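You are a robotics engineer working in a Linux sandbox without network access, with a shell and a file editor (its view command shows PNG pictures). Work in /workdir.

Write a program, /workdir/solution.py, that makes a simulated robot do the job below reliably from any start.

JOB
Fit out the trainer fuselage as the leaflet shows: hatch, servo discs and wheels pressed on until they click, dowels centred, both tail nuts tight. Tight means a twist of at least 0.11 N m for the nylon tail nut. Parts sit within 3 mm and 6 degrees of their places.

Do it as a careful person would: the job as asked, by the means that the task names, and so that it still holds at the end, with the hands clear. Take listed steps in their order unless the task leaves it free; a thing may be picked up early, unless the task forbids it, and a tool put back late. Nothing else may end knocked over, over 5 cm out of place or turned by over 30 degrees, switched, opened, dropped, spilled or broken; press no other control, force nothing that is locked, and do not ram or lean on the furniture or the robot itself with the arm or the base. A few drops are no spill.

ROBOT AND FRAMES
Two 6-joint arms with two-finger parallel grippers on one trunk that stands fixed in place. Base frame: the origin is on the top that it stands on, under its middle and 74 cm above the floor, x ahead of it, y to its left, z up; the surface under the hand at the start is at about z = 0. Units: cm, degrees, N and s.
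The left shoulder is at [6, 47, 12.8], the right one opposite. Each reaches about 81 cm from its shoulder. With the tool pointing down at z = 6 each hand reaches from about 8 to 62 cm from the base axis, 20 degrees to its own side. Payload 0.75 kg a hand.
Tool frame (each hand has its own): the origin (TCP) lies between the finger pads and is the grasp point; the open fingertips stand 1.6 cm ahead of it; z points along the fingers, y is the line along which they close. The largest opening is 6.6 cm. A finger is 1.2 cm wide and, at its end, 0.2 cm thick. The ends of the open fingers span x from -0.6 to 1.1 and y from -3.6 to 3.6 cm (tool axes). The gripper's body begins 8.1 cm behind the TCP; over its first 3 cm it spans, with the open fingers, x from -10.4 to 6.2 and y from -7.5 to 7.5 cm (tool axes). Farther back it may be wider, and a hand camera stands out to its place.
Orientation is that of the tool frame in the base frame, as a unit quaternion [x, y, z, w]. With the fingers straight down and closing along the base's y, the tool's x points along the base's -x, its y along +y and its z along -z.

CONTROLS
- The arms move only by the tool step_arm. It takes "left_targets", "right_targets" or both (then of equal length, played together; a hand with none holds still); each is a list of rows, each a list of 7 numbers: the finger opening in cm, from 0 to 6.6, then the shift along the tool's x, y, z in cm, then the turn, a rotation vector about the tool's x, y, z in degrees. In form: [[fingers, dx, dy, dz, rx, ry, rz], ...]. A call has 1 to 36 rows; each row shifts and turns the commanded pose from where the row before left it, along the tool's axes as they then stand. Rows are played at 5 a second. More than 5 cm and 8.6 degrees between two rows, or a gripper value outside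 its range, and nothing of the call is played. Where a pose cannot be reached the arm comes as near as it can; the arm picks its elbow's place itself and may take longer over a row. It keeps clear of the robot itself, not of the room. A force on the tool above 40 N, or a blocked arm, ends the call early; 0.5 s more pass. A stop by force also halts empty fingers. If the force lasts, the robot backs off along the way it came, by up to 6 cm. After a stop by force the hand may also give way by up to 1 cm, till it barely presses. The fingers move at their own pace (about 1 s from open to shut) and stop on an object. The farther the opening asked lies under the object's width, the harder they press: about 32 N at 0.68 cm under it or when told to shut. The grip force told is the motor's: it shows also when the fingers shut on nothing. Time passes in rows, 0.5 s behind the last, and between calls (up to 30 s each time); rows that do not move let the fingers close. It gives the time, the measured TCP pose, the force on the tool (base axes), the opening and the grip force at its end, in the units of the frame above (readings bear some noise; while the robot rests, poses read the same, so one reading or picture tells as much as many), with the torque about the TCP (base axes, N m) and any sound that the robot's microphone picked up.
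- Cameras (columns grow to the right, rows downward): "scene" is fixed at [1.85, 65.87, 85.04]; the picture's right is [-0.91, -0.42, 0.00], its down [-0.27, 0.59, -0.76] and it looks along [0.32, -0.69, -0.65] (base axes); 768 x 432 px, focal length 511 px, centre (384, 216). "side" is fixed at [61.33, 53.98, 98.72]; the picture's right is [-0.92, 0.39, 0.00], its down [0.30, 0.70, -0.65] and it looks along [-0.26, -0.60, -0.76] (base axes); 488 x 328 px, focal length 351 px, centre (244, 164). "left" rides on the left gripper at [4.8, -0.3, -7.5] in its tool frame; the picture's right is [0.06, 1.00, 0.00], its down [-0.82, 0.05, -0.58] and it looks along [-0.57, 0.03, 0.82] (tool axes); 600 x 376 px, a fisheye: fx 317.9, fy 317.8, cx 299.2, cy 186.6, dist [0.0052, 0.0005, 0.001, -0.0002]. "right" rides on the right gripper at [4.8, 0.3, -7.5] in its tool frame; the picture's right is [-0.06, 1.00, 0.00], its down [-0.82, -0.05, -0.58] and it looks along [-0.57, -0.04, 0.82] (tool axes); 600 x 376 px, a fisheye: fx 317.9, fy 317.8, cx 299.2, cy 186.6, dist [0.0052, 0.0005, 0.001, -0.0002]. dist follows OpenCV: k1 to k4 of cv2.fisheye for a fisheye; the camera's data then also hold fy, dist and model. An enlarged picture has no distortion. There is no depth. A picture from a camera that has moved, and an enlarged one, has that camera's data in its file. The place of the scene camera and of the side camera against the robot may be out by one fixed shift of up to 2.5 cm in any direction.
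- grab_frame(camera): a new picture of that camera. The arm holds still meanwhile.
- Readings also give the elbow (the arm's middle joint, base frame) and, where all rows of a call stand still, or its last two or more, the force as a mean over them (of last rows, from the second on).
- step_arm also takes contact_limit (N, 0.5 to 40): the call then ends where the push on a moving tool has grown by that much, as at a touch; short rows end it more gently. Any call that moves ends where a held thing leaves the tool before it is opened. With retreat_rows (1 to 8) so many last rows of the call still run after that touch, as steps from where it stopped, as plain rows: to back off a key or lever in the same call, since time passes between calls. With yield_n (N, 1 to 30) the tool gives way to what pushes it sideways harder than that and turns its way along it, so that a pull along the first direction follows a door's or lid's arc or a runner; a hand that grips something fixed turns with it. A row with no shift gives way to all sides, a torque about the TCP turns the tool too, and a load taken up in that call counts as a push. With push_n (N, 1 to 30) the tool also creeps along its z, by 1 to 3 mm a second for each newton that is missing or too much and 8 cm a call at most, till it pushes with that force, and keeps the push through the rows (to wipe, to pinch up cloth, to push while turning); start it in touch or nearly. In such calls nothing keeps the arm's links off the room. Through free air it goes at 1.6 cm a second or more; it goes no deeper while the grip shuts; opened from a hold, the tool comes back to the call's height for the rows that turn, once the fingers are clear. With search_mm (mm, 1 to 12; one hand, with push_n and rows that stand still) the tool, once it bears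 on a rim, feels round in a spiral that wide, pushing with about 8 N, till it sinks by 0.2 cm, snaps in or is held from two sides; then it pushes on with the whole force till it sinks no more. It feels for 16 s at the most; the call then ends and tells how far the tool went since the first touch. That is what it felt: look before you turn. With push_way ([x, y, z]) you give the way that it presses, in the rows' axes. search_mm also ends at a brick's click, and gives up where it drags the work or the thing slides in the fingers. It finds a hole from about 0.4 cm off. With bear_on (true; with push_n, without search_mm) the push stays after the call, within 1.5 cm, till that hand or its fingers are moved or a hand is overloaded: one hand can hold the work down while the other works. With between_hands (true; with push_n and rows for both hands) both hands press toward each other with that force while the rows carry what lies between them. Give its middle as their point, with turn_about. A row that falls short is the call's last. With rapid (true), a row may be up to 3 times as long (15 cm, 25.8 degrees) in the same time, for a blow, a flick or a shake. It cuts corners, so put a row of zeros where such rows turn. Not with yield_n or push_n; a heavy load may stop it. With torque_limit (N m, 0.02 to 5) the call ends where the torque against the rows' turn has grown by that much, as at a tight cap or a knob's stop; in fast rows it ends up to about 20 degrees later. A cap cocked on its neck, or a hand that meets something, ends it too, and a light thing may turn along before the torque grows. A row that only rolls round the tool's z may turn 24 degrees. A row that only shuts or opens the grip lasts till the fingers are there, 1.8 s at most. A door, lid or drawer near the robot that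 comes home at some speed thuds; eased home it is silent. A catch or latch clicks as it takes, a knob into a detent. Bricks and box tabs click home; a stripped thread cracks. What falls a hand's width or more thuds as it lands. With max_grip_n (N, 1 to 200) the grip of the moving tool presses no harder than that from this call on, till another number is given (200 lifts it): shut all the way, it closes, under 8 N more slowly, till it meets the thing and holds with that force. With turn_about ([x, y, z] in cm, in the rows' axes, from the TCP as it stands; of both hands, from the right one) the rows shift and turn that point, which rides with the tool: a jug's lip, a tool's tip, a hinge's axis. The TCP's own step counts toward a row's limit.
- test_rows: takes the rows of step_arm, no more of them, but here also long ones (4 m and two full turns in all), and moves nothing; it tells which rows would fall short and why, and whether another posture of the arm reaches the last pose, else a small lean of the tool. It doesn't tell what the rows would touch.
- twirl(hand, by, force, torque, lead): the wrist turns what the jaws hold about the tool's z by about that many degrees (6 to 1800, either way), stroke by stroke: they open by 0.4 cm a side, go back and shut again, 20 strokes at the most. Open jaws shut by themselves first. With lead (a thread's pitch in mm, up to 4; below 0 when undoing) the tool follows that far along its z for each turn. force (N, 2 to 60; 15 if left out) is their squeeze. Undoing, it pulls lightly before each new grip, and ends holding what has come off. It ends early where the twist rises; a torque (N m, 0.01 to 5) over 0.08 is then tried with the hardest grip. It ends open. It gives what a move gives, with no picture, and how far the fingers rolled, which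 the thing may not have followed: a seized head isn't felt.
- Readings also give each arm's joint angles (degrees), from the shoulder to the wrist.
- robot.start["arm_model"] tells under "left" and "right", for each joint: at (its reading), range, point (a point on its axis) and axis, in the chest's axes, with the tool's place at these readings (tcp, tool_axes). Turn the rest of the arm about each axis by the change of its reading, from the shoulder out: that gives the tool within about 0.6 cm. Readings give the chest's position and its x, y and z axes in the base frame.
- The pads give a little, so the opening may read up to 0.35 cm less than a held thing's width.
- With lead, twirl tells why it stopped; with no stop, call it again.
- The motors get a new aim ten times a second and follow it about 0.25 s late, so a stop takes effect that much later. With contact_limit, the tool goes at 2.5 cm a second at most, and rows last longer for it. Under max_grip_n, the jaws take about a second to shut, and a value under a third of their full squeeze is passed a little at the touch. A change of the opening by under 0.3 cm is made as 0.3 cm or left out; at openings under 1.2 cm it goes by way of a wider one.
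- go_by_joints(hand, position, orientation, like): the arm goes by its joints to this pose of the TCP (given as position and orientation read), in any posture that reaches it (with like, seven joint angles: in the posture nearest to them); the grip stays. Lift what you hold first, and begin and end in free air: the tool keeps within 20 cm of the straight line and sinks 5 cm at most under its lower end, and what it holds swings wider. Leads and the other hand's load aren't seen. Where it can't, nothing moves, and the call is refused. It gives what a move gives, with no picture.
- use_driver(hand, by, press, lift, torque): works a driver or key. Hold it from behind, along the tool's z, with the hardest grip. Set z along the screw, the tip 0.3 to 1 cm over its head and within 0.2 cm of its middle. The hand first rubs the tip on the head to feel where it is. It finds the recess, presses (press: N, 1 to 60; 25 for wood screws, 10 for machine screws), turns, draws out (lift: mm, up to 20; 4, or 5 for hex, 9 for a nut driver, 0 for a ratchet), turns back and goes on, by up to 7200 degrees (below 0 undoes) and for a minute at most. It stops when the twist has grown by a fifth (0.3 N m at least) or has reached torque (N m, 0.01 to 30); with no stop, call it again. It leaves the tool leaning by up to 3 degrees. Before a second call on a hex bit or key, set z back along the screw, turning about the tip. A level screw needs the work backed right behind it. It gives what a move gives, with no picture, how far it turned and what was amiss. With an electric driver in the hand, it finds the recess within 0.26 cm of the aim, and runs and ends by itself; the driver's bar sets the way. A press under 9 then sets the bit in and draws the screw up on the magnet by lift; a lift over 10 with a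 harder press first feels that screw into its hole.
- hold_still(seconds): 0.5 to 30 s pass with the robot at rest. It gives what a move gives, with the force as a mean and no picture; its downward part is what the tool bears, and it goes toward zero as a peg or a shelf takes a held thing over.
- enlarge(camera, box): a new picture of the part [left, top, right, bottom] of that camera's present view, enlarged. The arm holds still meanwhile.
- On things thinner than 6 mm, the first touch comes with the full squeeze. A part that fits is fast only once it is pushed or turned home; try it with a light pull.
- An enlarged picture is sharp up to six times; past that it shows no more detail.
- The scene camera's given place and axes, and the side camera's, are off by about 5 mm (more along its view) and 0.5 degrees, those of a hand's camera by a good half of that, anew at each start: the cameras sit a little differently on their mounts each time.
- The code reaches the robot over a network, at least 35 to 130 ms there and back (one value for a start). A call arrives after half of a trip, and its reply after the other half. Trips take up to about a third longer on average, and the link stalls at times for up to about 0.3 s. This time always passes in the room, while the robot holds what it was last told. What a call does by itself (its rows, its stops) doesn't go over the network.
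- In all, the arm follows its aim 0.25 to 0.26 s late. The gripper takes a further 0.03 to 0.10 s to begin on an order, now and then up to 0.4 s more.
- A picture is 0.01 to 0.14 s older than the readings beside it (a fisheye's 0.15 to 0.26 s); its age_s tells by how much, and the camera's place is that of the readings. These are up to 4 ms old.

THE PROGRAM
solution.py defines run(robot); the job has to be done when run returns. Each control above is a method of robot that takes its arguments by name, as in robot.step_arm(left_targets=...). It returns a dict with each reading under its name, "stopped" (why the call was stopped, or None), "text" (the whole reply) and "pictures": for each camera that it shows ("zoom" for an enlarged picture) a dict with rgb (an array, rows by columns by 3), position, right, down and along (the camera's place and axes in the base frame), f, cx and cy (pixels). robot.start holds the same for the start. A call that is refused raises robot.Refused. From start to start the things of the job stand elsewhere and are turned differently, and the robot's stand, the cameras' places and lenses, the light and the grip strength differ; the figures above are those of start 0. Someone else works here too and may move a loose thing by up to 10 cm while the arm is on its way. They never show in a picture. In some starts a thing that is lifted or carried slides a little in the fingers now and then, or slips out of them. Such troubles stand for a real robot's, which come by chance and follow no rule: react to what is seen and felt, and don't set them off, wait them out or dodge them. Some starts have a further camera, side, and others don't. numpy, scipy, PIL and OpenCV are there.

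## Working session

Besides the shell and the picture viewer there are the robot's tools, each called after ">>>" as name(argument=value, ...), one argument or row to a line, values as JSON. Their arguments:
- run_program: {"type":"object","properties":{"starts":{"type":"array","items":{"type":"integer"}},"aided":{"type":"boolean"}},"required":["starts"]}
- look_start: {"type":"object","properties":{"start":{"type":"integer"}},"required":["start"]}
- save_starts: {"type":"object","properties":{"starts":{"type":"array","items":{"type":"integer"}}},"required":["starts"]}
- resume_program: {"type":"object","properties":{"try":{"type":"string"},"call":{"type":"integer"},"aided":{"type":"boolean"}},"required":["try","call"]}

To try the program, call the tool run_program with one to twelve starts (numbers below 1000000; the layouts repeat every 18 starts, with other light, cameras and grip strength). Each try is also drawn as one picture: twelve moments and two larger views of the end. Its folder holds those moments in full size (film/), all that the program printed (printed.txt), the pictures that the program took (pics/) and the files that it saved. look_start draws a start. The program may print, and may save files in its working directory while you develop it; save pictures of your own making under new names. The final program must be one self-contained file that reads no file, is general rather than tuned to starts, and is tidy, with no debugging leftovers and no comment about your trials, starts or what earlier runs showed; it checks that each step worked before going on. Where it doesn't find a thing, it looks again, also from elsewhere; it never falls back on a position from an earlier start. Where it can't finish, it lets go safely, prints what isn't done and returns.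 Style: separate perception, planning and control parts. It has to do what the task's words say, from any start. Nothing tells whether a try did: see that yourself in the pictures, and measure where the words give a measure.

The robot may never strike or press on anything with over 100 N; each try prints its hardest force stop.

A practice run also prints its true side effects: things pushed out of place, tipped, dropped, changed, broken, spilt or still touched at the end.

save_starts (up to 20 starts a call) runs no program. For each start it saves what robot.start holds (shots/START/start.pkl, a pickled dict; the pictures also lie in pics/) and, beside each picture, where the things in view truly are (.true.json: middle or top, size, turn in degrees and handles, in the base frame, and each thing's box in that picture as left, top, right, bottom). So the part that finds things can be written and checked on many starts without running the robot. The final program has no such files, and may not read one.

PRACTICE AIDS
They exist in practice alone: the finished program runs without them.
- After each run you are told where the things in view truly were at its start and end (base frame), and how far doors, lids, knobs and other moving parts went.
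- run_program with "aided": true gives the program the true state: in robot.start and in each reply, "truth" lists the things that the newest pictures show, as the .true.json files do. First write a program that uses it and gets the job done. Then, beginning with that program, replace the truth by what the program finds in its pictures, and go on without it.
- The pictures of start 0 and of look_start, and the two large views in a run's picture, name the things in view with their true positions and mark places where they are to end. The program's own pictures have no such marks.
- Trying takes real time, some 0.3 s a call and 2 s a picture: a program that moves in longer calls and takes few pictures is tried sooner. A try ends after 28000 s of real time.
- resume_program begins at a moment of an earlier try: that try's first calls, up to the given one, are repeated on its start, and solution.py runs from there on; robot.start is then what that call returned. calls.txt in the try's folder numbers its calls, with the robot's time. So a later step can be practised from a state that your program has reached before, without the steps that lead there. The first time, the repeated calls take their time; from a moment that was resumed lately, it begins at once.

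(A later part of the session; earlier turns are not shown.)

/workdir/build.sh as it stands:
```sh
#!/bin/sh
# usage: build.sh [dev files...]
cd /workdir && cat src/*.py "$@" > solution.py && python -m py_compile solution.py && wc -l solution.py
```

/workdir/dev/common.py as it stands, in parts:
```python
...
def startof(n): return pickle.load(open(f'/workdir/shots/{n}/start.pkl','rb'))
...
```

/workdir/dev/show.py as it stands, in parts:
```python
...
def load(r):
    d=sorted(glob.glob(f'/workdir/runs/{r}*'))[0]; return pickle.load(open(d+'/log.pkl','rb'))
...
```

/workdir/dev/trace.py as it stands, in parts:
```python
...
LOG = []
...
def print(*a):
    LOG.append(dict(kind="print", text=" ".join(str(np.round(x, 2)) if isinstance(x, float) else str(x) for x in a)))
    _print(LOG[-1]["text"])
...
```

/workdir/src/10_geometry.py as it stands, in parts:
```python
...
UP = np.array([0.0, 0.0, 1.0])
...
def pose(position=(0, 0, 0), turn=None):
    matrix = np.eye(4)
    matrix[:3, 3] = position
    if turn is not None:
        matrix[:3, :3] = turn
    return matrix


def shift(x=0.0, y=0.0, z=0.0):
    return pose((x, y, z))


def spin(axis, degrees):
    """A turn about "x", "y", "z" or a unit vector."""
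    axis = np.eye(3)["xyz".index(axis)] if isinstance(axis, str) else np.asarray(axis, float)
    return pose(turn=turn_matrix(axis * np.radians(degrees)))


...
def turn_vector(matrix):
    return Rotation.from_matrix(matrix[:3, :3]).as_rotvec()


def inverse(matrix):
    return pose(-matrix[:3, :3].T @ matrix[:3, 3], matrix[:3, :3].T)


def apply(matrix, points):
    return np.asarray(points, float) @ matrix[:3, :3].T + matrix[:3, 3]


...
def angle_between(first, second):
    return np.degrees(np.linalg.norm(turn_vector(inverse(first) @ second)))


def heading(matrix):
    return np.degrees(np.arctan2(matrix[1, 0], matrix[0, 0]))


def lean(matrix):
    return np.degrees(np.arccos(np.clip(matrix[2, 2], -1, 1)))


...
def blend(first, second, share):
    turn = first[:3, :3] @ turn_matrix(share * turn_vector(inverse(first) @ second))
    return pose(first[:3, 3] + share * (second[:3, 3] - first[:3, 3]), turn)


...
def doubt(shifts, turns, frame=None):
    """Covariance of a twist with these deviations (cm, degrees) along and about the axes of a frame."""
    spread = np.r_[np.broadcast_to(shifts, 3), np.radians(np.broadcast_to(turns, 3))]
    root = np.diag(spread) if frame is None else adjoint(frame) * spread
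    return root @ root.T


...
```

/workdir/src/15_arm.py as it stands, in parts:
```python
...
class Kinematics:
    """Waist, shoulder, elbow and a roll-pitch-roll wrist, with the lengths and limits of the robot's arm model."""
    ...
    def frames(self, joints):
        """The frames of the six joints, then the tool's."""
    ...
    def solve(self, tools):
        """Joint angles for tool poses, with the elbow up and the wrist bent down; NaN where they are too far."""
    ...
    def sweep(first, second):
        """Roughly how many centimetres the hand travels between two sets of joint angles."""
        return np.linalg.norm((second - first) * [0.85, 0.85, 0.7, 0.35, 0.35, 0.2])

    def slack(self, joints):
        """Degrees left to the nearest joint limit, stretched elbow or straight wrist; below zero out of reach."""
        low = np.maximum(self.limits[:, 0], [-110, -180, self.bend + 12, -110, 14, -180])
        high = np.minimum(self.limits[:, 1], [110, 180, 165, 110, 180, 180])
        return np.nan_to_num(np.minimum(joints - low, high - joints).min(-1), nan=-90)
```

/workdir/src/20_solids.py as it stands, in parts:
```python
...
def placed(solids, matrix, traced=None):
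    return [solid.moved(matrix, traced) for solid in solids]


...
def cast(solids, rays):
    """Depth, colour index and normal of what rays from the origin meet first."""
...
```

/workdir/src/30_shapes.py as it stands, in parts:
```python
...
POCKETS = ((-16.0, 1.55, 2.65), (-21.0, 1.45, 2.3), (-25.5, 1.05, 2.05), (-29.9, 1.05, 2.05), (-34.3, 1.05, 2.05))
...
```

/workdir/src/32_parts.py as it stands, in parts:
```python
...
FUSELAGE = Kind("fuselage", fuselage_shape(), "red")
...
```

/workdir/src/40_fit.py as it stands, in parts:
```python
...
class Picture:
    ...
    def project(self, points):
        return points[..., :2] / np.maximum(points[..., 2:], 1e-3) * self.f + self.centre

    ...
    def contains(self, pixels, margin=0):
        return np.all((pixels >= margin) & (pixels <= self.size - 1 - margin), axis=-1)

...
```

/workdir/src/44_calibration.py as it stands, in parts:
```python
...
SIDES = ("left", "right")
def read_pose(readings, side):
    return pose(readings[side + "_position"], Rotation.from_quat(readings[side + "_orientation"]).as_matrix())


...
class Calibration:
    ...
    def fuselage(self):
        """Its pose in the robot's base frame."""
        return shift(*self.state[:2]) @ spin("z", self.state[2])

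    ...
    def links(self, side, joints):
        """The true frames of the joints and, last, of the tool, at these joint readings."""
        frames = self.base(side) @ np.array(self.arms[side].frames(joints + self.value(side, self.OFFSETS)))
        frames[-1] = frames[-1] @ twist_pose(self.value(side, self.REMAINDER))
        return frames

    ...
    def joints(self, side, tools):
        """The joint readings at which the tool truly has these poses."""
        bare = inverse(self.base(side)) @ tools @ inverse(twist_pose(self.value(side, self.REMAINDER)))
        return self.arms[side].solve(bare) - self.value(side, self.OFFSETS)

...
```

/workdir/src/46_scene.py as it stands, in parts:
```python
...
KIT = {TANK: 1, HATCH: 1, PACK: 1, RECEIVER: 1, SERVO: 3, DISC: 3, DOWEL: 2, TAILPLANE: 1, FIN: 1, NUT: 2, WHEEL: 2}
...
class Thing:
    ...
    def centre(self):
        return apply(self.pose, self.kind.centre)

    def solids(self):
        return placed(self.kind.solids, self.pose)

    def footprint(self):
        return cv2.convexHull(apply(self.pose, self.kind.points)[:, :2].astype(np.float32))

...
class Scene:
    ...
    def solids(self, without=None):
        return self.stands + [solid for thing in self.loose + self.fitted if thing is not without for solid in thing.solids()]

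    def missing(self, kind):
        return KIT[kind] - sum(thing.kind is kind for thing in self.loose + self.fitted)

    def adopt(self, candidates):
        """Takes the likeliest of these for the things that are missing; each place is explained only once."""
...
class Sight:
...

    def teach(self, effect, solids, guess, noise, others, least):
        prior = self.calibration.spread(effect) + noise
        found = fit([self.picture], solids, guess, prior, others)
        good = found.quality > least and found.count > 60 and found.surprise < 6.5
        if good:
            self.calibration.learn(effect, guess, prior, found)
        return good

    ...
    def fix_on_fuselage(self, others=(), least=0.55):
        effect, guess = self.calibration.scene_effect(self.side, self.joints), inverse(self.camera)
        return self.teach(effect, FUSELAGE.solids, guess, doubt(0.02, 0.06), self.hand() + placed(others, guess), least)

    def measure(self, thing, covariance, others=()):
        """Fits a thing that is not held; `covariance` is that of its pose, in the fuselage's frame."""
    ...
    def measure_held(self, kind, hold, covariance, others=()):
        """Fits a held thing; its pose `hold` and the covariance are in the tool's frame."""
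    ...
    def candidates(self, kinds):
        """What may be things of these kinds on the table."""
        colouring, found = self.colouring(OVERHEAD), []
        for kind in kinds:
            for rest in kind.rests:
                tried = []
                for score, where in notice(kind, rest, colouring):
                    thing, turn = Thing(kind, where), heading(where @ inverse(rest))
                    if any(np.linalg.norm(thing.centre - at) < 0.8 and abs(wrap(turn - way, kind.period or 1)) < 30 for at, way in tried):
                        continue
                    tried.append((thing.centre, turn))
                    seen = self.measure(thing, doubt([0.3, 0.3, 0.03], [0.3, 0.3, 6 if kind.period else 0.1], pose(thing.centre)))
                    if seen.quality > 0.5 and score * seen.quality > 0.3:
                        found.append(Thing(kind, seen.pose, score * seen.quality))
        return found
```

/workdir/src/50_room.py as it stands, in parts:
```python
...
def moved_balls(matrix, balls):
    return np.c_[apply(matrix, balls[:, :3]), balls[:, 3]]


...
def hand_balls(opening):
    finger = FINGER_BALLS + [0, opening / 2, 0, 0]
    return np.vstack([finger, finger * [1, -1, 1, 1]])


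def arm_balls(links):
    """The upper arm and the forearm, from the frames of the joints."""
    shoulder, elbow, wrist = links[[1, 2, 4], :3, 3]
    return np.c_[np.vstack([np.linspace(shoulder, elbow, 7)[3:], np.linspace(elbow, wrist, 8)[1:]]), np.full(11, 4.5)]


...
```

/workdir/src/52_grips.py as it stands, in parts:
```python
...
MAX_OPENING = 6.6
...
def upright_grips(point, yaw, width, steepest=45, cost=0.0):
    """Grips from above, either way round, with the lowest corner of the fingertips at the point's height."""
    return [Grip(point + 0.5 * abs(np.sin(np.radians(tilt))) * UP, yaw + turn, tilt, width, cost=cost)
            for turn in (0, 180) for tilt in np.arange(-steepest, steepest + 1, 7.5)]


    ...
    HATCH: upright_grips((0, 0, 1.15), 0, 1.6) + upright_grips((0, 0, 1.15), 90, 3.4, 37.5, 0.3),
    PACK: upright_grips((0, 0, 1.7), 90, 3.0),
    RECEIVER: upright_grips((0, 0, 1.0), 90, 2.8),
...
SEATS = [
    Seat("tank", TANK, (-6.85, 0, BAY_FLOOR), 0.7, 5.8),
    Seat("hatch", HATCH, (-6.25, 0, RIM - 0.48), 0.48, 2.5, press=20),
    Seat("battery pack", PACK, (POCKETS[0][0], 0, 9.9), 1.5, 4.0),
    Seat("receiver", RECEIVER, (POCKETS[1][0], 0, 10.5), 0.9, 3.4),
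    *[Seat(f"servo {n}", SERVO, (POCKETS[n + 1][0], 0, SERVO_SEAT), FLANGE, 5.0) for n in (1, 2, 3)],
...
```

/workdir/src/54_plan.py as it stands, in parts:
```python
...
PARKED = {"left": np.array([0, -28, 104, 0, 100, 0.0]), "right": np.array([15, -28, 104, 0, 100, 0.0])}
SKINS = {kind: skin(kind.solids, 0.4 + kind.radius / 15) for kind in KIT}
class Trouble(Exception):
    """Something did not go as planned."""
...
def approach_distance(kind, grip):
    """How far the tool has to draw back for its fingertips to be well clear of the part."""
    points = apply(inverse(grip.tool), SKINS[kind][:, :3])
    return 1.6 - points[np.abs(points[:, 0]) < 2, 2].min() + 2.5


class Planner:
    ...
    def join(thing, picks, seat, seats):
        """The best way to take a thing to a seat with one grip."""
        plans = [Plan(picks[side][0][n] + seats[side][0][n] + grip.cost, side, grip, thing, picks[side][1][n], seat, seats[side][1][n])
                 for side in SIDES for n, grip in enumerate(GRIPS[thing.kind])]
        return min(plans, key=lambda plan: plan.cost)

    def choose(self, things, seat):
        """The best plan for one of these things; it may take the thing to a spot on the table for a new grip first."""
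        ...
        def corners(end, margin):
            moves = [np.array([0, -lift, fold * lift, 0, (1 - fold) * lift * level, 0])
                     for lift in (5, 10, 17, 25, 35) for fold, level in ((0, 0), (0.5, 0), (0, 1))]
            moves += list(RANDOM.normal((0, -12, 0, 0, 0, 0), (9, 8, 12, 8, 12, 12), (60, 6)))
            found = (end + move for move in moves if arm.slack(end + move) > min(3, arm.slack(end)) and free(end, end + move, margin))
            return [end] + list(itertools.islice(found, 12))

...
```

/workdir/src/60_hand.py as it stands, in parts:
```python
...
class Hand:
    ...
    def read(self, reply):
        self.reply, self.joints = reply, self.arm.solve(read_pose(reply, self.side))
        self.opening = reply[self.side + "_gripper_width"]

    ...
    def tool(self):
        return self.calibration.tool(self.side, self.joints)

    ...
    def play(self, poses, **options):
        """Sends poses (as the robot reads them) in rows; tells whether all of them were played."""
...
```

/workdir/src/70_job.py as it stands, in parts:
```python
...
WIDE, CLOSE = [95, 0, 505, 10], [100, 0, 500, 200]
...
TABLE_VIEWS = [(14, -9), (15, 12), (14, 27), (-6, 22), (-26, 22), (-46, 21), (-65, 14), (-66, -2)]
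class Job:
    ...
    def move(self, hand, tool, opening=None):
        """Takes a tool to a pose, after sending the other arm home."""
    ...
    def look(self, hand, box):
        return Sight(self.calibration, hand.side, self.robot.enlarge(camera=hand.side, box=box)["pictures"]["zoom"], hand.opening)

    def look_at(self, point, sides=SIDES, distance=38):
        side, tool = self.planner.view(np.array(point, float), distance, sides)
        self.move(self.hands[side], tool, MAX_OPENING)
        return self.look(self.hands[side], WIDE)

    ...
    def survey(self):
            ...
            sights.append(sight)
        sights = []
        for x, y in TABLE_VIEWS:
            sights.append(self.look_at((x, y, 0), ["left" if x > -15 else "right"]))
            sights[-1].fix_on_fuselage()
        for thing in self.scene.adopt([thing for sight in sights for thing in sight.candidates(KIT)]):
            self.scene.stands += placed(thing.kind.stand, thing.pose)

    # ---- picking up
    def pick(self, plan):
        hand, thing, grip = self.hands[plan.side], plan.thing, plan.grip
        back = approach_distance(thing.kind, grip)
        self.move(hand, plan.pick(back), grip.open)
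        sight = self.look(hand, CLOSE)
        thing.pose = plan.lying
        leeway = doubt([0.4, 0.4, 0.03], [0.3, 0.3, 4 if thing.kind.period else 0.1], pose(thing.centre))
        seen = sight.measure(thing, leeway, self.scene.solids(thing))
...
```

```bash
cd /workdir && cat > /tmp/l.py <<'EOF'
exec(open('/workdir/dev/show.py').read().split("if __name__")[0])
K=Kinematics(startof(0),'right'); L=load(sys.argv[1]); last=None
for l in L:
    if l['kind']=='play': last=l
    if l['kind']=='x' and l['tag']!='back' and l['tag'][:1] not in 'wg':
        A,B=K.tool(l['aim']),K.tool(l['q']); R=spin('z',-l['aim'][0])[:3,:3]
        qr=np.array(last['reply']['right_joint angles'])[[0,1,3,4,5,6]]
        print(f"{l['tag']:11s} rad/lat/z",' '.join(f'{v:5.2f}' for v in R@(B-A)[:3,3]),' rot',' '.join(f'{v:5.2f}' for v in np.degrees(R@turn_vector(B@inverse(A)))),' read lag',' '.join(f'{v:5.2f}' for v in qr-l['aim']))
EOF
python /tmp/l.py 016
```

```text
zero        rad/lat/z -0.23 -0.18 -0.90  rot  0.09  1.48 -0.35  read lag -0.20  0.60  0.80 -0.00  0.20  0.10
arrive1     rad/lat/z -0.20 -0.39 -0.94  rot -0.23  1.21 -0.03  read lag -0.30  0.40  1.10 -0.30 -0.20 -0.30
zero        rad/lat/z -0.15 -0.33 -0.93  rot -0.13  1.34 -0.03  read lag -0.30  0.50  0.90 -0.20 -0.10 -0.30
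after pic   rad/lat/z -0.10 -0.28 -0.89  rot -0.12  1.23 -0.03  read lag -0.30  0.60  0.70 -0.20 -0.10 -0.30
arrive-1    rad/lat/z  0.20  0.16 -1.62  rot  0.20  2.20 -0.20  read lag  0.20  2.00 -0.10  0.10  0.40  0.30
zero        rad/lat/z  0.20  0.16 -1.61  rot  0.20  2.20 -0.20  read lag  0.20  2.00 -0.10  0.10  0.40  0.30
after pic   rad/lat/z  0.16  0.11 -1.55  rot  0.10  2.07 -0.20  read lag  0.10  1.80  0.00 -0.00  0.40  0.30
arrive1     rad/lat/z -0.31 -0.37 -1.01  rot -0.38  1.42 -0.04  read lag -0.30  0.20  1.60 -0.30 -0.30 -0.30
j3+         rad/lat/z -0.05 -0.28 -0.46  rot  0.01  0.64  0.02  read lag -0.30  0.30  0.30 -0.10  0.00 -0.30
j30         rad/lat/z -0.24 -0.22 -1.02  rot  0.15  1.73 -0.03  read lag -0.30  0.60  0.90  0.10  0.20 -0.30
j1+         rad/lat/z -0.18 -0.27 -0.99  rot  0.05  1.41 -0.15  read lag -0.30  0.60  0.90 -0.00  0.00 -0.20
j10         rad/lat/z -0.14  0.16 -0.99  rot  0.08  1.38  0.30  read lag  0.20  0.70  0.80 -0.00 -0.00 -0.20
j5+         rad/lat/z -0.16  0.13 -0.87  rot -0.03  1.57  0.16  read lag  0.20  0.70  0.60 -0.10  0.30  0.00
j50         rad/lat/z -0.22  0.18 -0.88  rot  0.05  1.61  0.13  read lag  0.20  0.70  0.50  0.10  0.50  0.00
up-10       rad/lat/z -0.24 -0.36 -0.99  rot  0.03  1.39  0.20  read lag -0.40  0.40  1.20  0.00 -0.20 -0.60
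up-9        rad/lat/z -0.24 -0.37 -0.97  rot -0.02  1.31 -0.05  read lag -0.45  0.35  1.35 -0.05 -0.35 -0.45
up-8        rad/lat/z -0.23 -0.30 -0.91  rot -0.25  1.43 -0.07  read lag -0.30  0.50  0.90 -0.30  0.00 -0.20
up-7        rad/lat/z -0.19 -0.35 -0.89  rot  0.04  1.42 -0.31  read lag -0.45  0.55  0.65  0.05  0.15 -0.25
up-6        rad/lat/z -0.21 -0.37 -0.90  rot -0.06  1.45 -0.23  read lag -0.40  0.50  0.80 -0.10  0.10 -0.20
up-5        rad/lat/z -0.21 -0.28 -0.90  rot -0.26  1.47 -0.08  read lag -0.25  0.55  0.75 -0.25  0.15 -0.25
up-4        rad/lat/z -0.23 -0.34 -0.94  rot -0.45  1.48 -0.09  read lag -0.20  0.50  0.90 -0.40  0.10 -0.20
up-3        rad/lat/z -0.23 -0.35 -0.94  rot -0.08  1.58 -0.17  read lag -0.35  0.55  0.85 -0.15  0.15 -0.15
up-2        rad/lat/z -0.22 -0.28 -0.94  rot -0.15  1.61 -0.18  read lag -0.20  0.60  0.70 -0.30  0.30 -0.10
up-1        rad/lat/z -0.26 -0.24 -0.87  rot -0.31  1.40 -0.03  read lag -0.15  0.45  0.85 -0.35  0.15 -0.25
up0         rad/lat/z -0.28 -0.31 -0.83  rot -0.25  1.32 -0.04  read lag -0.30  0.30  1.10 -0.20 -0.00 -0.30
up1         rad/lat/z -0.26 -0.25 -0.87  rot -0.44  1.44 -0.22  read lag -0.15  0.35  1.05 -0.45  0.05 -0.05
up2         rad/lat/z -0.28 -0.32 -0.88  rot -0.13  1.28 -0.30  read lag -0.30  0.30  1.20 -0.10 -0.10 -0.10
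up3         rad/lat/z -0.26 -0.30 -0.91  rot -0.21  1.30  0.00  read lag -0.25  0.35  1.15 -0.35 -0.15 -0.25
up4         rad/lat/z -0.25 -0.31 -0.94  rot -0.03  1.23 -0.08  read lag -0.40  0.30  1.20 -0.00 -0.20 -0.20
up5         rad/lat/z -0.24 -0.29 -0.93  rot -0.11  1.47 -0.26  read lag -0.25  0.45  1.05 -0.25 -0.05 -0.05
up6         rad/lat/z -0.22 -0.27 -0.99  rot  0.07  1.40 -0.27  read lag -0.30  0.40  1.20 -0.00 -0.20 -0.10
up7         rad/lat/z -0.24 -0.33 -0.91  rot -0.10  1.40 -0.05  read lag -0.35  0.45  0.95 -0.15  0.05 -0.35
up8         rad/lat/z -0.18 -0.31 -0.96  rot  0.08  1.32 -0.07  read lag -0.40  0.50  1.10 -0.00 -0.20 -0.30
up9         rad/lat/z -0.19 -0.34 -0.89  rot -0.09  1.42 -0.33  read lag -0.35  0.55  0.85 -0.15  0.05 -0.15
up10        rad/lat/z -0.23 -0.30 -0.96  rot -0.27  1.53 -0.02  read lag -0.20  0.50  1.00 -0.30  0.00 -0.20
down9       rad/lat/z -0.15  0.00 -1.01  rot  0.01  1.55 -0.00  read lag  0.05  0.75  0.65 -0.05  0.25  0.05
down8       rad/lat/z  0.04  0.28 -1.25  rot  0.18  1.45  0.02  read lag  0.30  1.00  0.70  0.10 -0.30  0.20
down7       rad/lat/z  0.05  0.37 -1.38  rot  0.43  1.70  0.12  read lag  0.35  1.25  0.55  0.35 -0.15  0.15
down6       rad/lat/z  0.06  0.35 -1.45  rot  0.10  1.99  0.21  read lag  0.40  1.50  0.30 -0.00  0.20  0.10
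down5       rad/lat/z  0.11  0.39 -1.52  rot  0.25  2.11  0.23  read lag  0.35  1.75  0.05  0.15  0.25  0.15
down4       rad/lat/z  0.17  0.44 -1.61  rot  0.22  1.85  0.41  read lag  0.40  1.60  0.40  0.20 -0.20  0.00
down3       rad/lat/z  0.12  0.40 -1.70  rot -0.02  2.37  0.25  read lag  0.45  1.85  0.25 -0.05  0.25  0.15
down2       rad/lat/z  0.23  0.36 -1.65  rot -0.02  2.00  0.10  read lag  0.40  1.90 -0.00 -0.00  0.10  0.30
down1       rad/lat/z  0.23  0.33 -1.66  rot  0.24  2.24  0.12  read lag  0.25  2.15 -0.25  0.25  0.35  0.15
down0       rad/lat/z  0.27  0.36 -1.69  rot -0.04  2.17  0.28  read lag  0.50  2.10 -0.30 -0.10  0.30  0.20
down-1      rad/lat/z  0.28  0.39 -1.67  rot  0.23  2.30  0.29  read lag  0.35  2.25 -0.45  0.15  0.55  0.05
down-2      rad/lat/z  0.25  0.39 -1.66  rot  0.35  2.05 -0.01  read lag  0.40  2.00 -0.10  0.20  0.30  0.30
down-3      rad/lat/z  0.21  0.37 -1.60  rot -0.03  1.95  0.14  read lag  0.45  1.75  0.15 -0.05  0.05  0.25
down-4      rad/lat/z  0.18  0.28 -1.58  rot  0.25  2.08  0.16  read lag  0.30  1.90 -0.00  0.20  0.30  0.10
arrive in 1 rad/lat/z -0.32 -0.09 -0.99  rot -0.18  1.57  0.21  read lag -0.10  0.30  1.40 -0.10 -0.10 -0.40
arrive in 2 rad/lat/z -0.41 -0.07 -0.98  rot -0.26  1.33  0.29  read lag  0.00 -0.00  1.90 -0.30 -0.50 -0.40
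arrive in 10 rad/lat/z -0.26 -0.31 -0.99  rot -0.06  1.59 -0.03  read lag -0.30  0.50  1.10 -0.10  0.10 -0.30
```

```bash
cd /workdir && cat > dev/x3.py <<'EOF'
def experiment(robot):
    job = Job(robot); rng = np.random.default_rng(int(robot.start["right_position"][0] * 100))
    for side in SIDES:
        h = job.hands[side]; K = h.arm; T = h.command; q = K.solve(T)
        r = robot.go_by_joints(hand=side, position=T[:3, 3].tolist(), orientation=Rotation.from_matrix(T[:3, :3]).as_quat().tolist())
        LOG.append(dict(kind="x0", side=side, q0=q, q=K.solve(read_pose(r, side)), t=r["t"]))
    for side in SIDES:
        h = job.hands[side]; K = h.arm; s = 1 if side == "right" else -1
        for k in range(7):
            while True:
                az, r, z = rng.uniform(15, 45) * s, 18 + 6 * k, rng.uniform(19, 24)
                T = pose(K.shoulder * [1, 1, 0]) @ spin("z", az) @ shift(r, 0, z) @ spin("z", rng.uniform(-50, 50)) @ spin("y", 180 - rng.uniform(-5, 15) - 3 * k)
                q0 = K.solve(T)
                if K.slack(q0) > 6: break
            w = rng.choice([-1, 1], 6)
            for sign in (1, -1):
                a = K.solve(h.command); b = q0 - 3 * sign * w; n = int(K.sweep(a, b) / 3) + 1
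                h.play([K.tool(x) for x in np.vstack([np.linspace(a, b, n + 1)[1:], np.linspace(b, q0, 8)[1:], q0])])
                LOG.append(dict(kind="x", side=side, ways=sign * w, q=h.joints, aim=q0, read=np.array(h.reply[side + "_joint angles"])[[0, 1, 3, 4, 5, 6]], ok=h.reply["stopped"]))
        a = K.solve(h.command); h.play([K.tool(x) for x in np.linspace(a, PARKED[side], 16)])
EOF
./build.sh dev/trace.py dev/x3.py
```

```text
1616 solution.py
```

>>> run_program(
  starts=[2,5,7],
)

```text
start 2: the program ran to its end; ended at 108 s after 33 calls; force stops 0; side effects: none; picture: runs/017_start2/film.png
truly, at the start (base frame, cm): fuel tank middle [33.4, 33.2, 1.9], turned -94.0 degrees; receiver pack middle [21.8, -8.0, 1.4], turned -72.0 degrees; radio receiver middle [29.2, -11.6, 0.9], turned -88.0 degrees; tray servo middle [21.1, -15.1, 2.1], turned -91.0 degrees; tray servo middle [26.7, -32.4, 2.1], turned -85.0 degrees; tray servo middle [21.8, -19.6, 2.1], turned -68.0 degrees; wing dowel middle [24.8, 5.2, 1.9], turned -111.0 degrees; wing dowel middle [23.6, 2.2, 1.9], turned -111.0 degrees; tailplane middle [33.6, -52.2, 2.1], turned -93.0 degrees; tail fin middle [49.5, 24.4, 5.6], turned -80.0 degrees; tank hatch middle [19.3, 16.2, 1.1], turned -106.0 degrees; servo disc middle [30.0, -16.5, 0.5], turned -72.0 degrees; servo disc middle [29.3, -20.9, 0.5], turned -91.0 degrees; servo disc middle [33.7, -31.0, 0.5], turned -97.0 degrees; nylon tail nut middle [15.6, -21.7, 0.6], turned -109.0 degrees; nylon tail nut middle [12.3, -26.0, 0.6], turned -55.0 degrees
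truly, at the end (base frame, cm): fuel tank middle [33.4, 33.2, 1.9], turned -94.0 degrees; receiver pack middle [21.8, -8.0, 1.4], turned -72.0 degrees; radio receiver middle [29.2, -11.6, 0.9], turned -88.0 degrees; tray servo middle [21.1, -15.1, 2.1], turned -91.0 degrees; tray servo middle [26.7, -32.4, 2.1], turned -85.0 degrees; tray servo middle [21.8, -19.6, 2.1], turned -68.0 degrees; wing dowel middle [24.8, 5.2, 1.9], turned -111.0 degrees; wing dowel middle [23.6, 2.2, 1.9], turned -111.0 degrees; tailplane middle [33.6, -52.2, 2.1], turned -93.0 degrees; tail fin middle [49.5, 24.4, 5.6], turned -80.0 degrees; tank hatch middle [19.3, 16.2, 1.1], turned -106.0 degrees; servo disc middle [30.0, -16.5, 0.5], turned -72.0 degrees; servo disc middle [29.3, -20.9, 0.5], turned -91.0 degrees; servo disc middle [33.7, -31.0, 0.5], turned -97.0 degrees; nylon tail nut middle [15.6, -21.7, 0.6], turned -109.0 degrees; nylon tail nut middle [12.3, -26.0, 0.6], turned -55.0 degrees
real 66 cpu 1

start 5: the program ran to its end; ended at 103 s after 32 calls; force stops 0; side effects: none; picture: runs/017_start5/film.png
truly, at the start (base frame, cm): fuel tank middle [33.4, 28.2, 1.9], turned -104.0 degrees; receiver pack middle [23.6, -14.4, 1.4], turned -74.0 degrees; radio receiver middle [32.0, -6.6, 0.9], turned -90.0 degrees; tray servo middle [26.2, -22.4, 2.1], turned -62.0 degrees; tray servo middle [25.2, -28.9, 2.1], turned -89.0 degrees; tray servo middle [34.9, -39.5, 2.1], turned -116.0 degrees; wing dowel middle [32.4, 0.5, 1.9], turned -90.0 degrees; wing dowel middle [32.5, -2.7, 1.9], turned -90.0 degrees; tailplane middle [28.6, -52.2, 2.1], turned -88.0 degrees; tail fin middle [57.8, 25.6, 5.6], turned -93.0 degrees; tank hatch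 middle [31.0, 12.9, 1.1], turned -103.0 degrees; servo disc middle [32.7, -19.7, 0.5], turned -78.0 degrees; servo disc middle [34.8, -24.4, 0.5], turned -100.0 degrees; servo disc middle [33.1, -34.3, 0.5], turned -89.0 degrees; nylon tail nut middle [18.8, -34.2, 0.6], turned -85.0 degrees; nylon tail nut middle [22.9, -37.5, 0.6], turned -80.0 degrees
truly, at the end (base frame, cm): fuel tank middle [33.4, 28.2, 1.9], turned -104.0 degrees; receiver pack middle [23.6, -14.4, 1.4], turned -74.0 degrees; radio receiver middle [32.0, -6.6, 0.9], turned -90.0 degrees; tray servo middle [26.2, -22.4, 2.1], turned -62.0 degrees; tray servo middle [25.2, -28.9, 2.1], turned -89.0 degrees; tray servo middle [34.9, -39.5, 2.1], turned -116.0 degrees; wing dowel middle [32.4, 0.5, 1.9], turned -90.0 degrees; wing dowel middle [32.5, -2.7, 1.9], turned -90.0 degrees; tailplane middle [28.6, -52.2, 2.1], turned -88.0 degrees; tail fin middle [57.8, 25.6, 5.6], turned -93.0 degrees; tank hatch middle [31.0, 12.9, 1.1], turned -103.0 degrees; servo disc middle [32.7, -19.7, 0.5], turned -78.0 degrees; servo disc middle [34.8, -24.4, 0.5], turned -100.0 degrees; servo disc middle [33.1, -34.3, 0.5], turned -89.0 degrees; nylon tail nut middle [18.8, -34.2, 0.6], turned -85.0 degrees; nylon tail nut middle [22.9, -37.5, 0.6], turned -80.0 degrees
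real 63 cpu 1

start 7: the program ran to its end; ended at 109 s after 32 calls; force stops 0; side effects: none; picture: runs/017_start7/film.png
truly, at the start (base frame, cm): fuel tank middle [32.1, 28.3, 1.9], turned -109.0 degrees; receiver pack middle [20.7, -13.3, 1.4], turned -118.0 degrees; radio receiver middle [28.6, -15.2, 0.9], turned -88.0 degrees; tray servo middle [18.6, -22.6, 2.1], turned -99.0 degrees; tray servo middle [17.9, -27.1, 2.1], turned -90.0 degrees; tray servo middle [27.6, -39.4, 2.1], turned -87.0 degrees; wing dowel middle [25.6, -2.3, 1.9], turned -99.0 degrees; wing dowel middle [25.1, -5.5, 1.9], turned -99.0 degrees; tailplane middle [41.1, -54.2, 2.1], turned -111.0 degrees; tail fin middle [51.9, 17.9, 5.6], turned -76.0 degrees; tank hatch middle [26.4, 8.6, 1.1], turned -104.0 degrees; servo disc middle [30.4, -22.0, 0.5], turned -95.0 degrees; servo disc middle [24.7, -26.0, 0.5], turned -99.0 degrees; servo disc middle [23.3, -33.7, 0.5], turned -86.0 degrees; nylon tail nut middle [16.2, -32.6, 0.6], turned -115.0 degrees; nylon tail nut middle [22.0, -44.0, 0.6], turned -122.0 degrees
truly, at the end (base frame, cm): fuel tank middle [32.1, 28.3, 1.9], turned -109.0 degrees; receiver pack middle [20.7, -13.3, 1.4], turned -118.0 degrees; radio receiver middle [28.6, -15.2, 0.9], turned -88.0 degrees; tray servo middle [18.6, -22.6, 2.1], turned -99.0 degrees; tray servo middle [17.9, -27.1, 2.1], turned -90.0 degrees; tray servo middle [27.6, -39.4, 2.1], turned -87.0 degrees; wing dowel middle [25.6, -2.3, 1.9], turned -99.0 degrees; wing dowel middle [25.1, -5.5, 1.9], turned -99.0 degrees; tailplane middle [41.1, -54.2, 2.1], turned -111.0 degrees; tail fin middle [51.9, 17.9, 5.6], turned -76.0 degrees; tank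 hatch middle [26.4, 8.6, 1.1], turned -104.0 degrees; servo disc middle [30.4, -22.0, 0.5], turned -95.0 degrees; servo disc middle [24.7, -26.0, 0.5], turned -99.0 degrees; servo disc middle [23.3, -33.7, 0.5], turned -86.0 degrees; nylon tail nut middle [16.2, -32.6, 0.6], turned -115.0 degrees; nylon tail nut middle [22.0, -44.0, 0.6], turned -122.0 degrees
real 65 cpu 1
```

```bash
cd /workdir && cat > /tmp/l.py <<'EOF'
exec(open('/workdir/dev/show.py').read().split("if __name__")[0])
def feats(q):
    q=np.radians(q); b=np.radians(11.22); K_=K.frames(np.degrees(q)); z=K_[-1][:3,2]; out=np.array([np.cos(q[0]),np.sin(q[0]),0])
    return np.sin(q[1]+b),np.sin(q[1]+q[2]),z@out,np.cross(z,-UP)@K_[3][:3,2],np.cross(z,-UP)@K_[4][:3,1]
K=Kinematics(startof(0),'right')
for n in (2,5,7):
  L=load(f'017_start{n}')
  for side in SIDES:
    X=[l for l in L if l['kind']=='x' and l['side']==side]; x0=[l for l in L if l['kind']=='x0' and l['side']==side][0]
    lag=np.array([(l['q']+l['read'])/2-l['aim'] for l in X]); W=np.array([l['ways'] for l in X]); F=np.array([feats(l['aim']) for l in X])[::2]
    c=(lag[::2]+lag[1::2])/2; h=(lag[1::2]-lag[::2])/2*W[::2]
    print(n,side,'start',x0['q']-x0['q0'],x0['t'],'half',h.mean(0),h.std(0),'centre',c.mean(0))
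    a=np.linalg.lstsq(F[:,:3],c[:,1],rcond=None)[0]; b=np.linalg.lstsq(F[:,1:3],c[:,2],rcond=None)[0]
    print('   j2',a,(F[:,:3]@a-c[:,1]).std().round(2),'j3',b,(F[:,1:3]@b-c[:,2]).std().round(2),'j5',np.polyfit(F[:,4],c[:,4],1),'h2',np.polyfit(c[:,1],h[:,1],1),'h3',np.polyfit(c[:,2],h[:,2],1))
    if n==2: print(np.c_[F,c[:,1:3],h[:,:3]])
EOF
python /tmp/l.py
```

```text
2 left start [ 0.08  0.62  0.51 -0.13  0.11 -0.09] 0.8 half [-0.01  0.42  0.34  0.01  0.08 -0.  ] [0.02 0.2  0.18 0.02 0.18 0.03] centre [31.79  0.76  0.59  0.56  0.01  0.7 ]
   j2 [ 1.12  0.8  -0.33] 0.09 j3 [ 0.68 -0.34] 0.13 j5 [ 0.75 -0.17] h2 [0.46 0.07] h3 [0.51 0.04]
[[-0.51  1.    0.18  0.1   0.18  0.11  0.84 -0.01  0.13  0.58]
 [-0.28  0.99  0.14 -0.05  0.14  0.6   0.6  -0.04  0.34  0.62]
 [-0.11  1.    0.15 -0.19  0.15  0.53  0.62  0.01  0.35  0.29]
 [ 0.1   0.99  0.16  0.15  0.15  0.87  0.47  0.03  0.4   0.24]
 [ 0.17  0.99  0.35 -0.12  0.35  0.82  0.68 -0.    0.35  0.1 ]
 [ 0.4   1.    0.29 -0.14  0.29  1.06  0.42 -0.01  0.79  0.28]
 [ 0.5   1.    0.43  0.3   0.4   1.31  0.49 -0.01  0.59  0.3 ]]
2 right start [ 0.05  0.24  0.08 -0.23  0.03  0.01] 1.6 half [0.24 0.42 0.38 0.19 0.22 0.13] [0.13 0.23 0.2  0.16 0.18 0.23] centre [-1.28  1.52 -0.51 -0.45 -0.1   0.34]
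   j2 [-3.04  2.18 -2.37] 2.14 j3 [-0.59  0.39] 0.61 j5 [ 2.86 -0.63] h2 [-0.06  0.51] h3 [0.29 0.53]
[[-0.43  1.    0.05 -0.02  0.05  7.49 -1.6   0.02  0.01  0.05]
 [-0.2   1.    0.01 -0.    0.01  0.22 -0.    0.33  0.13  0.72]
 [-0.15  1.    0.21  0.23  0.2   0.11  0.05  0.29  0.51  0.54]
 [ 0.03  1.    0.23 -0.27  0.22  0.14  0.24  0.38  0.5   0.46]
 [ 0.19  1.    0.31  0.13  0.31  0.72 -0.45  0.06  0.54  0.33]
 [ 0.46  1.    0.19 -0.14  0.19  0.92 -0.9   0.33  0.53  0.26]
 [ 0.56  1.    0.35 -0.09  0.35  1.02 -0.94  0.25  0.68  0.3 ]]
5 left start [-0.07  0.26  0.17  0.11 -0.09 -0.05] 0.8 half [-0.01  0.49  0.44  0.    0.21  0.  ] [0.01 0.19 0.15 0.01 0.09 0.02] centre [30.83  0.7   0.54 -0.65  0.13 -0.99]
   j2 [0.56 0.46 1.01] 0.03 j3 [0.52 0.1 ] 0.14 j5 [0.07 0.11] h2 [0.53 0.12] h3 [0.03 0.43]
5 right start [-0.06  0.27 -0.03  0.12  0.1  -0.04] 1.6 half [0.39 0.44 0.48 0.16 0.08 0.17] [0.12 0.14 0.05 0.12 0.06 0.08] centre [-0.07  0.64  0.69 -0.14  0.02 -0.05]
   j2 [ 0.97  0.74 -0.47] 0.11 j3 [0.53 0.59] 0.17 j5 [ 0.18 -0.02] h2 [0.44 0.16] h3 [0.01 0.47]
7 left start [-0.    0.29 -0.04  0.   -0.02  0.11] 0.8 half [-0.    0.52  0.38 -0.    0.18 -0.01] [0.01 0.14 0.15 0.02 0.1  0.02] centre [33.94  0.72  0.52 -7.66  0.09 30.17]
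   j2 [0.91 0.56 0.5 ] 0.06 j3 [ 0.56 -0.24] 0.12 j5 [ 0.75 -0.02] h2 [0.18 0.39] h3 [-0.04  0.4 ]
7 right start [-0.05  0.14  0.17 -0.1   0.   -0.07] 1.6 half [0.31 0.51 0.4  0.09 0.13 0.2 ] [0.06 0.13 0.1  0.06 0.09 0.06] centre [-0.08  0.73  0.62 -0.03 -0.05 -0.09]
   j2 [0.48 0.62 0.44] 0.06 j3 [0.52 0.61] 0.19 j5 [ 0.2  -0.08] h2 [0.6  0.07] h3 [-0.26  0.56]
```

```bash
cd /workdir && cat > /tmp/l.py <<'EOF'
exec(open('/workdir/dev/show.py').read().split("if __name__")[0])
K=Kinematics(startof(0),'right')
def feats(q):
    f=K.frames(q); z=f[-1][:3,2]; e,w,t=f[2][:3,3],f[4][:3,3],f[-1][:3,3]; out=np.array([np.cos(np.radians(q[0])),np.sin(np.radians(q[0])),0])
    return (e-K.shoulder)@out/30,(w-e)@out/30,z@out,np.cross(z,-UP)@f[3][:3,2],np.cross(z,-UP)@f[4][:3,1]
for l in load('017_start2'):
    if l['kind']=='play' and not l['reply']['text'].startswith('t:'): print(l['side'],l['ok'],l['reply']['stopped'],l['reply']['text'][:300])
A=[]
for n in (2,5,7):
  L=load(f'017_start{n}')
  for side in SIDES:
    if (n,side)==(2,'right'): print([ (l['q']-l['aim']).round(1) for l in L if l['kind']=='x' and l['side']==side][:4]); continue
    X=[l for l in L if l['kind']=='x' and l['side']==side]; m=np.array([-1,1,1,-1,1,-1]) if side=='left' else 1
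    lag=np.array([(l['q']+m*l['read'])/2-l['aim'] for l in X]); W=np.array([l['ways'] for l in X]); F=np.array([feats(l['aim']) for l in X])[::2]
    c=(lag[::2]+lag[1::2])/2; h=(lag[1::2]-lag[::2])/2*W[::2]; A.append(np.c_[F,c,h]); print(n,side,h.mean(0),c.mean(0))
A=np.vstack(A); F,c,h=A[:,:5],A[:,5:11],A[:,11:]
def reg(X,y,name):
    a=np.linalg.lstsq(X,y,rcond=None)[0]; print(name,a,(X@a-y).std().round(2)); return X@a
one=np.ones(len(F))
s2=reg(F[:,:3],c[:,1],'s2'); s3=reg(F[:,1:3],c[:,2],'s3'); reg(F[:,3:4],c[:,3],'s4'); reg(F[:,4:5],c[:,4],'s5')
reg(np.c_[one,s2],h[:,1],'h2'); reg(np.c_[one,s3],h[:,2],'h3'); reg(np.c_[one,s2],h[:,2],'h3/s2'); reg(np.c_[one,s2],h[:,0],'h1'); print(h.mean(0),h.std(0))
EOF
python /tmp/l.py
```

```text
2 left [0.25 0.42 0.34 0.17 0.08 0.22] [ 0.15  0.76  0.59 -0.09  0.01  0.24]
[array([-7.9,  7.5, -1.6, -2.6, -1.4,  0.4]), array([-7.9,  7.5, -1.6, -1.5, -0.2, -0. ]), array([ 0.3,  0.1, -0.8, -0.1, -0.2,  0.6]), array([-0.5,  0.3,  0.7,  0. , -0.5,  0.6])]
5 left [0.31 0.49 0.44 0.14 0.21 0.3 ] [-0.03  0.7   0.54  0.06  0.13  0.01]
5 right [0.39 0.44 0.48 0.16 0.08 0.17] [-0.07  0.64  0.69 -0.14  0.02 -0.05]
7 left [0.32 0.52 0.38 0.17 0.18 0.17] [ 0.11  0.72  0.52 -0.08  0.09  0.12]
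7 right [0.31 0.51 0.4  0.09 0.13 0.2 ] [-0.08  0.73  0.62 -0.03 -0.05 -0.09]
s2 [0.8  0.63 0.16] 0.11
s3 [0.52 0.36] 0.17
s4 [0.67] 0.11
s5 [0.21] 0.16
h2 [0.14 0.47] 0.1
h3 [ 1.04 -1.07] 0.13
h3/s2 [ 0.57 -0.23] 0.13
h1 [ 0.32 -0.01] 0.11
[0.32 0.48 0.41 0.15 0.14 0.21] [0.11 0.17 0.14 0.09 0.12 0.11]
```

```bash
cd /workdir && cat > src/60_hand.py <<'EOF'


# ======================================================================================================
# CONTROL: one arm. Its soft joints sag, and trail their aims by an amount that depends on the way they last went.
# ======================================================================================================
def signs(values):
    return np.where(values > 0, 1, -1)


class Hand:
    def __init__(self, robot, calibration, side):
        self.robot, self.calibration, self.side, self.arm = robot, calibration, side, calibration.arms[side]
        self.ways, self.bias, self.fingers = np.zeros(6), np.zeros(6), MAX_OPENING
        self.load, self.hold = None, None
        self.read(robot.start)
        self.renew_command()

    def read(self, reply):
        self.reply, self.joints = reply, self.arm.solve(read_pose(reply, self.side))
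        self.opening = reply[self.side + "_gripper_width"]

    @property
    def tool(self):
        return self.calibration.tool(self.side, self.joints)

    def balls(self, opening=None):
        fingers = hand_balls(self.opening if opening is None else opening)
        return np.vstack([fingers, moved_balls(self.hold, SKINS[self.load.kind])]) if self.load else fingers

    def lag(self, joints, ways):
        upper, fore, hand = np.sin(np.radians([joints[1] + self.arm.bend, joints[1] + joints[2], joints[1] + joints[2] + joints[4]]))
        sag = np.array([0, 0.8 * upper + 0.65 * fore + 0.15 * hand, 0.52 * fore + 0.35 * hand, 0, 0.2 * hand, 0])
        return sag + self.bias - ways * np.array([0.34, 0.17 + 0.47 * abs(sag[1]), 0.45, 0.15, 0.15, 0.2])

    def renew_command(self):
        """Gives the arm, in free air, a known command that keeps it where it is."""
        self.ways, self.bias = np.zeros(6), np.zeros(6)
        self.command = self.arm.tool(self.joints - self.lag(self.joints, self.ways))
        self.read(self.robot.go_by_joints(hand=self.side, position=self.command[:3, 3].tolist(),
                                          orientation=Rotation.from_matrix(self.command[:3, :3]).as_quat().tolist()))

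    def play(self, poses, **options):
        """Sends poses (as the robot reads them) in rows; tells whether all of them were played."""
        rows = []
        for goal in poses:
            start = self.command
            count = int(max(np.linalg.norm(goal[:3, 3] - start[:3, 3]) / 4.8, angle_between(start, goal) / 8.3)) + 1
            for n in range(1, count + 1):
                step, self.command = inverse(self.command) @ blend(start, goal, n / count), blend(start, goal, n / count)
                rows.append([float(v) for v in (self.fingers, *step[:3, 3], *np.degrees(turn_vector(step)))])
        for first in range(0, len(rows), 36):
            self.read(self.robot.step_arm(**{self.side + "_targets": rows[first:first + 36]}, **options))
            if self.reply["stopped"] or "out of reach" in self.reply["text"]:
                self.command = read_pose(self.reply, self.side)
                return False
        return True

    def follow(self, path, **options):
        """Has the joints themselves follow a path of readings, and come to rest."""
        poses = []
        for before, after in zip(path, path[1:]):
            self.ways = np.where(np.abs(after - before) > 0.02, signs(after - before), self.ways)
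            poses.append(self.arm.tool(after - self.lag(after, self.ways)))
        return self.play(poses + poses[-1:], **options)

    def travel(self, corners):
        """Goes by way of corners in joint space, slowly near both ends."""
        marks = np.r_[0, np.cumsum([self.arm.sweep(*pair) for pair in zip(corners, corners[1:])])]
        stops = [0.0]
        while stops[-1] < marks[-1]:
            stops.append(stops[-1] + min(3.6, 1.2 + 0.5 * stops[-1], 0.7 + 0.35 * (marks[-1] - stops[-1])))
        stops = np.array(stops) * marks[-1] / max(stops[-1], 1e-9)
        if len(stops) > 1 and not self.follow(np.array([np.interp(stops, marks, joint) for joint in np.transpose(corners)]).T):
            raise Trouble("the arm was stopped on its way")

    def line(self, start, goal, step):
        count = int(max(np.linalg.norm(goal[:3, 3] - start[:3, 3]), angle_between(start, goal) / 4) / step) + 1
        path = self.calibration.joints(self.side, np.array([blend(start, goal, n / count) for n in range(count + 1)]))
        if np.isnan(path).any():
            raise Trouble("out of reach")
        return path

    def slide(self, goal, step=1.0):
        """Moves the tool in a straight line through free air."""
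        if not self.follow(self.line(self.tool, goal, step)):
            raise Trouble("the arm was stopped on its way")

    def stroke(self, start, goal, step=0.4, **options):
        """Goes on from where the tool has homed in, perhaps into touch."""
        return self.follow(self.line(start, goal, step), **options)

    def miss(self, goal, point):
        return apply(self.tool, point) - apply(goal, point)

    def home_in(self, goal, way, point, tolerance):
        """Comes to a pose along `way`, each joint from the side that going on calls for, until a point of the tool is there."""
        far, near, end, onward = self.calibration.joints(self.side, np.array([pose(d * way) @ goal for d in (-0.9, -0.3, 0, 1)]))
        ways = signs(onward - end)
        near = end - ways * np.maximum(ways * (end - near), 0)
        begin = near - ways * np.maximum(ways * (near - far), 0.45)
        for _ in range(3):
            lead = np.linspace(self.joints, begin, int(self.arm.sweep(self.joints, begin) / 1.2) + 2)
            if np.isnan(lead).any() or not self.follow(np.vstack([lead, begin, np.linspace(begin, near, 4)[1:], end])):
                raise Trouble("the arm was stopped on its way")
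            self.bias = np.clip(self.bias + self.joints - end, -1.5, 1.5)
            miss = self.miss(goal, point)
            if np.linalg.norm(miss - 0.7 * (miss @ way) * way) < tolerance:
                break

    def set_fingers(self, opening):
        self.fingers = float(np.clip(opening, 0, MAX_OPENING))
        self.play([self.command])
EOF
python - <<'EOF'
p='/workdir/src/50_room.py'; t=open(p).read()
t=t.replace('''    shoulder, elbow, wrist = links[[1, 2, 4], :3, 3]
    return np.c_[np.vstack([np.linspace(shoulder, elbow, 7)[3:], np.linspace(elbow, wrist, 8)[1:]]), np.full(11, 4.5)]''','''    shoulder, elbow, wrist = links[[1, 2, 4], :3, 3]
    knuckle = shoulder + links[1, :3, 2] * (links[1, :3, 2] @ (elbow - shoulder))
    return np.c_[np.vstack([np.linspace(shoulder, knuckle, 7)[3:], np.linspace(elbow, wrist, 8)]), np.full(12, 4.2)]''')
open(p,'w').write(t)
p='/workdir/src/52_grips.py'; t=open(p).read()
t=t.replace('''(POCKETS[0][0], 0, 9.9), 1.5, 4.0)''','''(POCKETS[0][0], 0, 9.6), 1.8, 4.3)''').replace("PACK: upright_grips((0, 0, 1.7), 90, 3.0)","PACK: upright_grips((0, 0, 1.9), 90, 3.0)")
open(p,'w').write(t)
p='/workdir/src/70_job.py'; t=open(p).read()
a=t.index("    # ---- picking up")
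t=t[:a]+'''    def update_from(self, sight):
        """Forgets the loose things that a picture should show and doesn't, and takes in the missing ones that it shows."""
        sight.fix_on_fuselage(self.scene.solids())
        for thing in list(self.scene.loose):
            if sight.shows(thing):
                seen = sight.measure(thing, thing.leeway(0.2, 2), self.scene.solids(thing))
                if seen.quality < 0.5:
                    self.scene.loose.remove(thing)
        self.scene.adopt(sight.candidates([kind for kind in KIT if self.scene.missing(kind)]))

    def find_again(self, thing):
        """Looks for a thing that has moved: first where it was, then farther and farther from there."""
        if thing in self.scene.loose:
            self.scene.loose.remove(thing)
        last = thing.centre[:2]
        for x, y in [last, *sorted(TABLE_VIEWS, key=lambda view: np.linalg.norm(view - last))]:
            self.update_from(self.look_at((x, y, 0)))
            if not self.scene.missing(thing.kind):
                return

    # ---- picking up
    def pick(self, plan):
        hand, thing, grip = self.hands[plan.side], plan.thing, plan.grip
        back = approach_distance(thing.kind, grip)
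        self.move(hand, plan.pick(back), grip.open)
        thing.pose = plan.lying
        seen = self.look(hand, CLOSE).measure(thing, thing.leeway(0.4, 4), self.scene.solids(thing))
        if seen.quality < 0.6:
            raise Trouble("it is not where it was")
        thing.pose = plan.lying = seen.pose
        hand.home_in(plan.pick(back - 2), plan.pick()[:3, 2], (0, 0, 1.6), 0.15)
        hand.stroke(plan.pick(back - 2), plan.pick(), 0.7)
        hand.set_fingers(0)
        print(thing.kind.name, "grip miss", hand.miss(plan.pick(), (0.3, 0, 1.6)), "width", hand.opening - grip.width)
        if abs(hand.opening - grip.width + 0.15) > 0.4:
            raise Trouble("the fingers missed it")
        hand.load, hand.hold = thing, inverse(hand.tool) @ thing.pose
        hand.slide(shift(z=2.5) @ hand.tool)

    # ---- putting in
    def take_bearings(self, hand):
        sight, kind = self.look(hand, CLOSE), hand.load.kind
        others = self.scene.solids(hand.load)
        held = sight.measure_held(kind, hand.hold, doubt(0.15, 2.5, shift(0.3, 0, 1.2)), others)
        if held.quality < 0.5:
            raise Trouble("it is not in the hand as it was")
        hand.hold = held.pose
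        sight.fix_on_fuselage(others)
        return sight

    def insert(self, hand, plan):
        seat = plan.seat
        tool = lambda before: seat.before(before) @ plan.seated @ inverse(hand.hold)
        self.move(hand, tool(seat.clear))
        self.take_bearings(hand)
        hand.home_in(tool(seat.depth + 0.4), seat.way, hand.hold[:3, 3], 0.1)
        self.take_bearings(hand)
        if np.linalg.norm(np.cross(hand.miss(tool(seat.depth + 0.4), hand.hold[:3, 3]), seat.way)) > 0.04:
            hand.home_in(tool(seat.depth + 0.4), seat.way, hand.hold[:3, 3], 0.05)
        hand.stroke(tool(seat.depth + 0.4), tool(-0.15))
        print(seat.name, "miss", hand.miss(tool(0), hand.hold[:3, 3]), hand.reply["text"].split("t: ")[0][:200])
        if seat.press:
            way = hand.tool[:3, :3].T @ seat.way
            hand.play([hand.command] * 10, push_n=seat.press, push_way=[float(v) for v in way])
            print(seat.name, "pressed", hand.miss(tool(0), hand.hold[:3, 3]), hand.reply["text"].split("t: ")[0][:300])
        thing, thing.pose = hand.load, hand.tool @ hand.hold
        hand.set_fingers(plan.grip.loose)
        hand.load = None
        hand.slide(hand.tool @ shift(z=-approach_distance(seat.kind, plan.grip)))
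        sight = self.look(hand, CLOSE)
        sight.fix_on_fuselage(self.scene.solids())
        seen = sight.measure(thing, doubt(0.2, 2.5, pose(thing.centre)), self.scene.solids(thing))
        thing.pose = seen.pose
        print(seat.name, "seen", seen.quality, seen.pose[:3, 3] - seat.pose[:3, 3], lean(seen.pose), heading(seen.pose))

    def fit_part(self, seat):
        for _ in range(4):
            plan = self.planner.choose([thing for thing in self.scene.loose if thing.kind is seat.kind], seat)
            try:
                self.pick(plan)
            except Trouble as trouble:
                print(seat.name, trouble)
                self.find_again(plan.thing)
                continue
            self.insert(self.hands[plan.side], plan)
            if plan.seat is seat:
                self.scene.loose.remove(plan.thing)
                self.scene.fitted.append(plan.thing)
                return


def run(robot):
    job = Job(robot)
    job.survey()
    for seat in SEATS:
        job.fit_part(seat)
'''
open(p,'w').write(t)
p='/workdir/src/46_scene.py'; t=open(p).read()
t=t.replace('''    def footprint(self):''','''    def leeway(self, centimetres, degrees):
        """The covariance of its pose if it may have shifted and turned that much on the table."""
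        return doubt([centimetres, centimetres, 0.03], [0.3, 0.3, degrees if self.kind.period else 0.1], pose(self.centre))

    def footprint(self):''')
t=t.replace("seen = self.measure(thing, doubt([0.3, 0.3, 0.03], [0.3, 0.3, 6 if kind.period else 0.1], pose(thing.centre)))","seen = self.measure(thing, thing.leeway(0.3, 6))")
t=t.replace('''    def teach(self''','''    def shows(self, thing):
        """Whether a thing lies in the picture, hidden neither by the hand nor by the fuselage."""
        points = apply(inverse(self.camera) @ thing.pose, thing.kind.points[::1 + len(thing.kind.points) // 30])
        depth = cast(self.hand() + placed(FUSELAGE.solids, inverse(self.camera)), points)[0]
        return np.mean(self.picture.contains(self.picture.project(points), 5) & (depth > 0.99)) > 0.9

    def teach(self''')
open(p,'w').write(t)
EOF
cat > dev/x1.py <<'EOF'
def experiment(robot):
    job = Job(robot); job.survey()
    print([k.name for k in KIT if job.scene.missing(k)], job.calibration.state[:3])
    for seat in SEATS[0:10]:
        job.fit_part(seat)
EOF
./build.sh dev/trace.py dev/x1.py
```

```text
1648 solution.py
```

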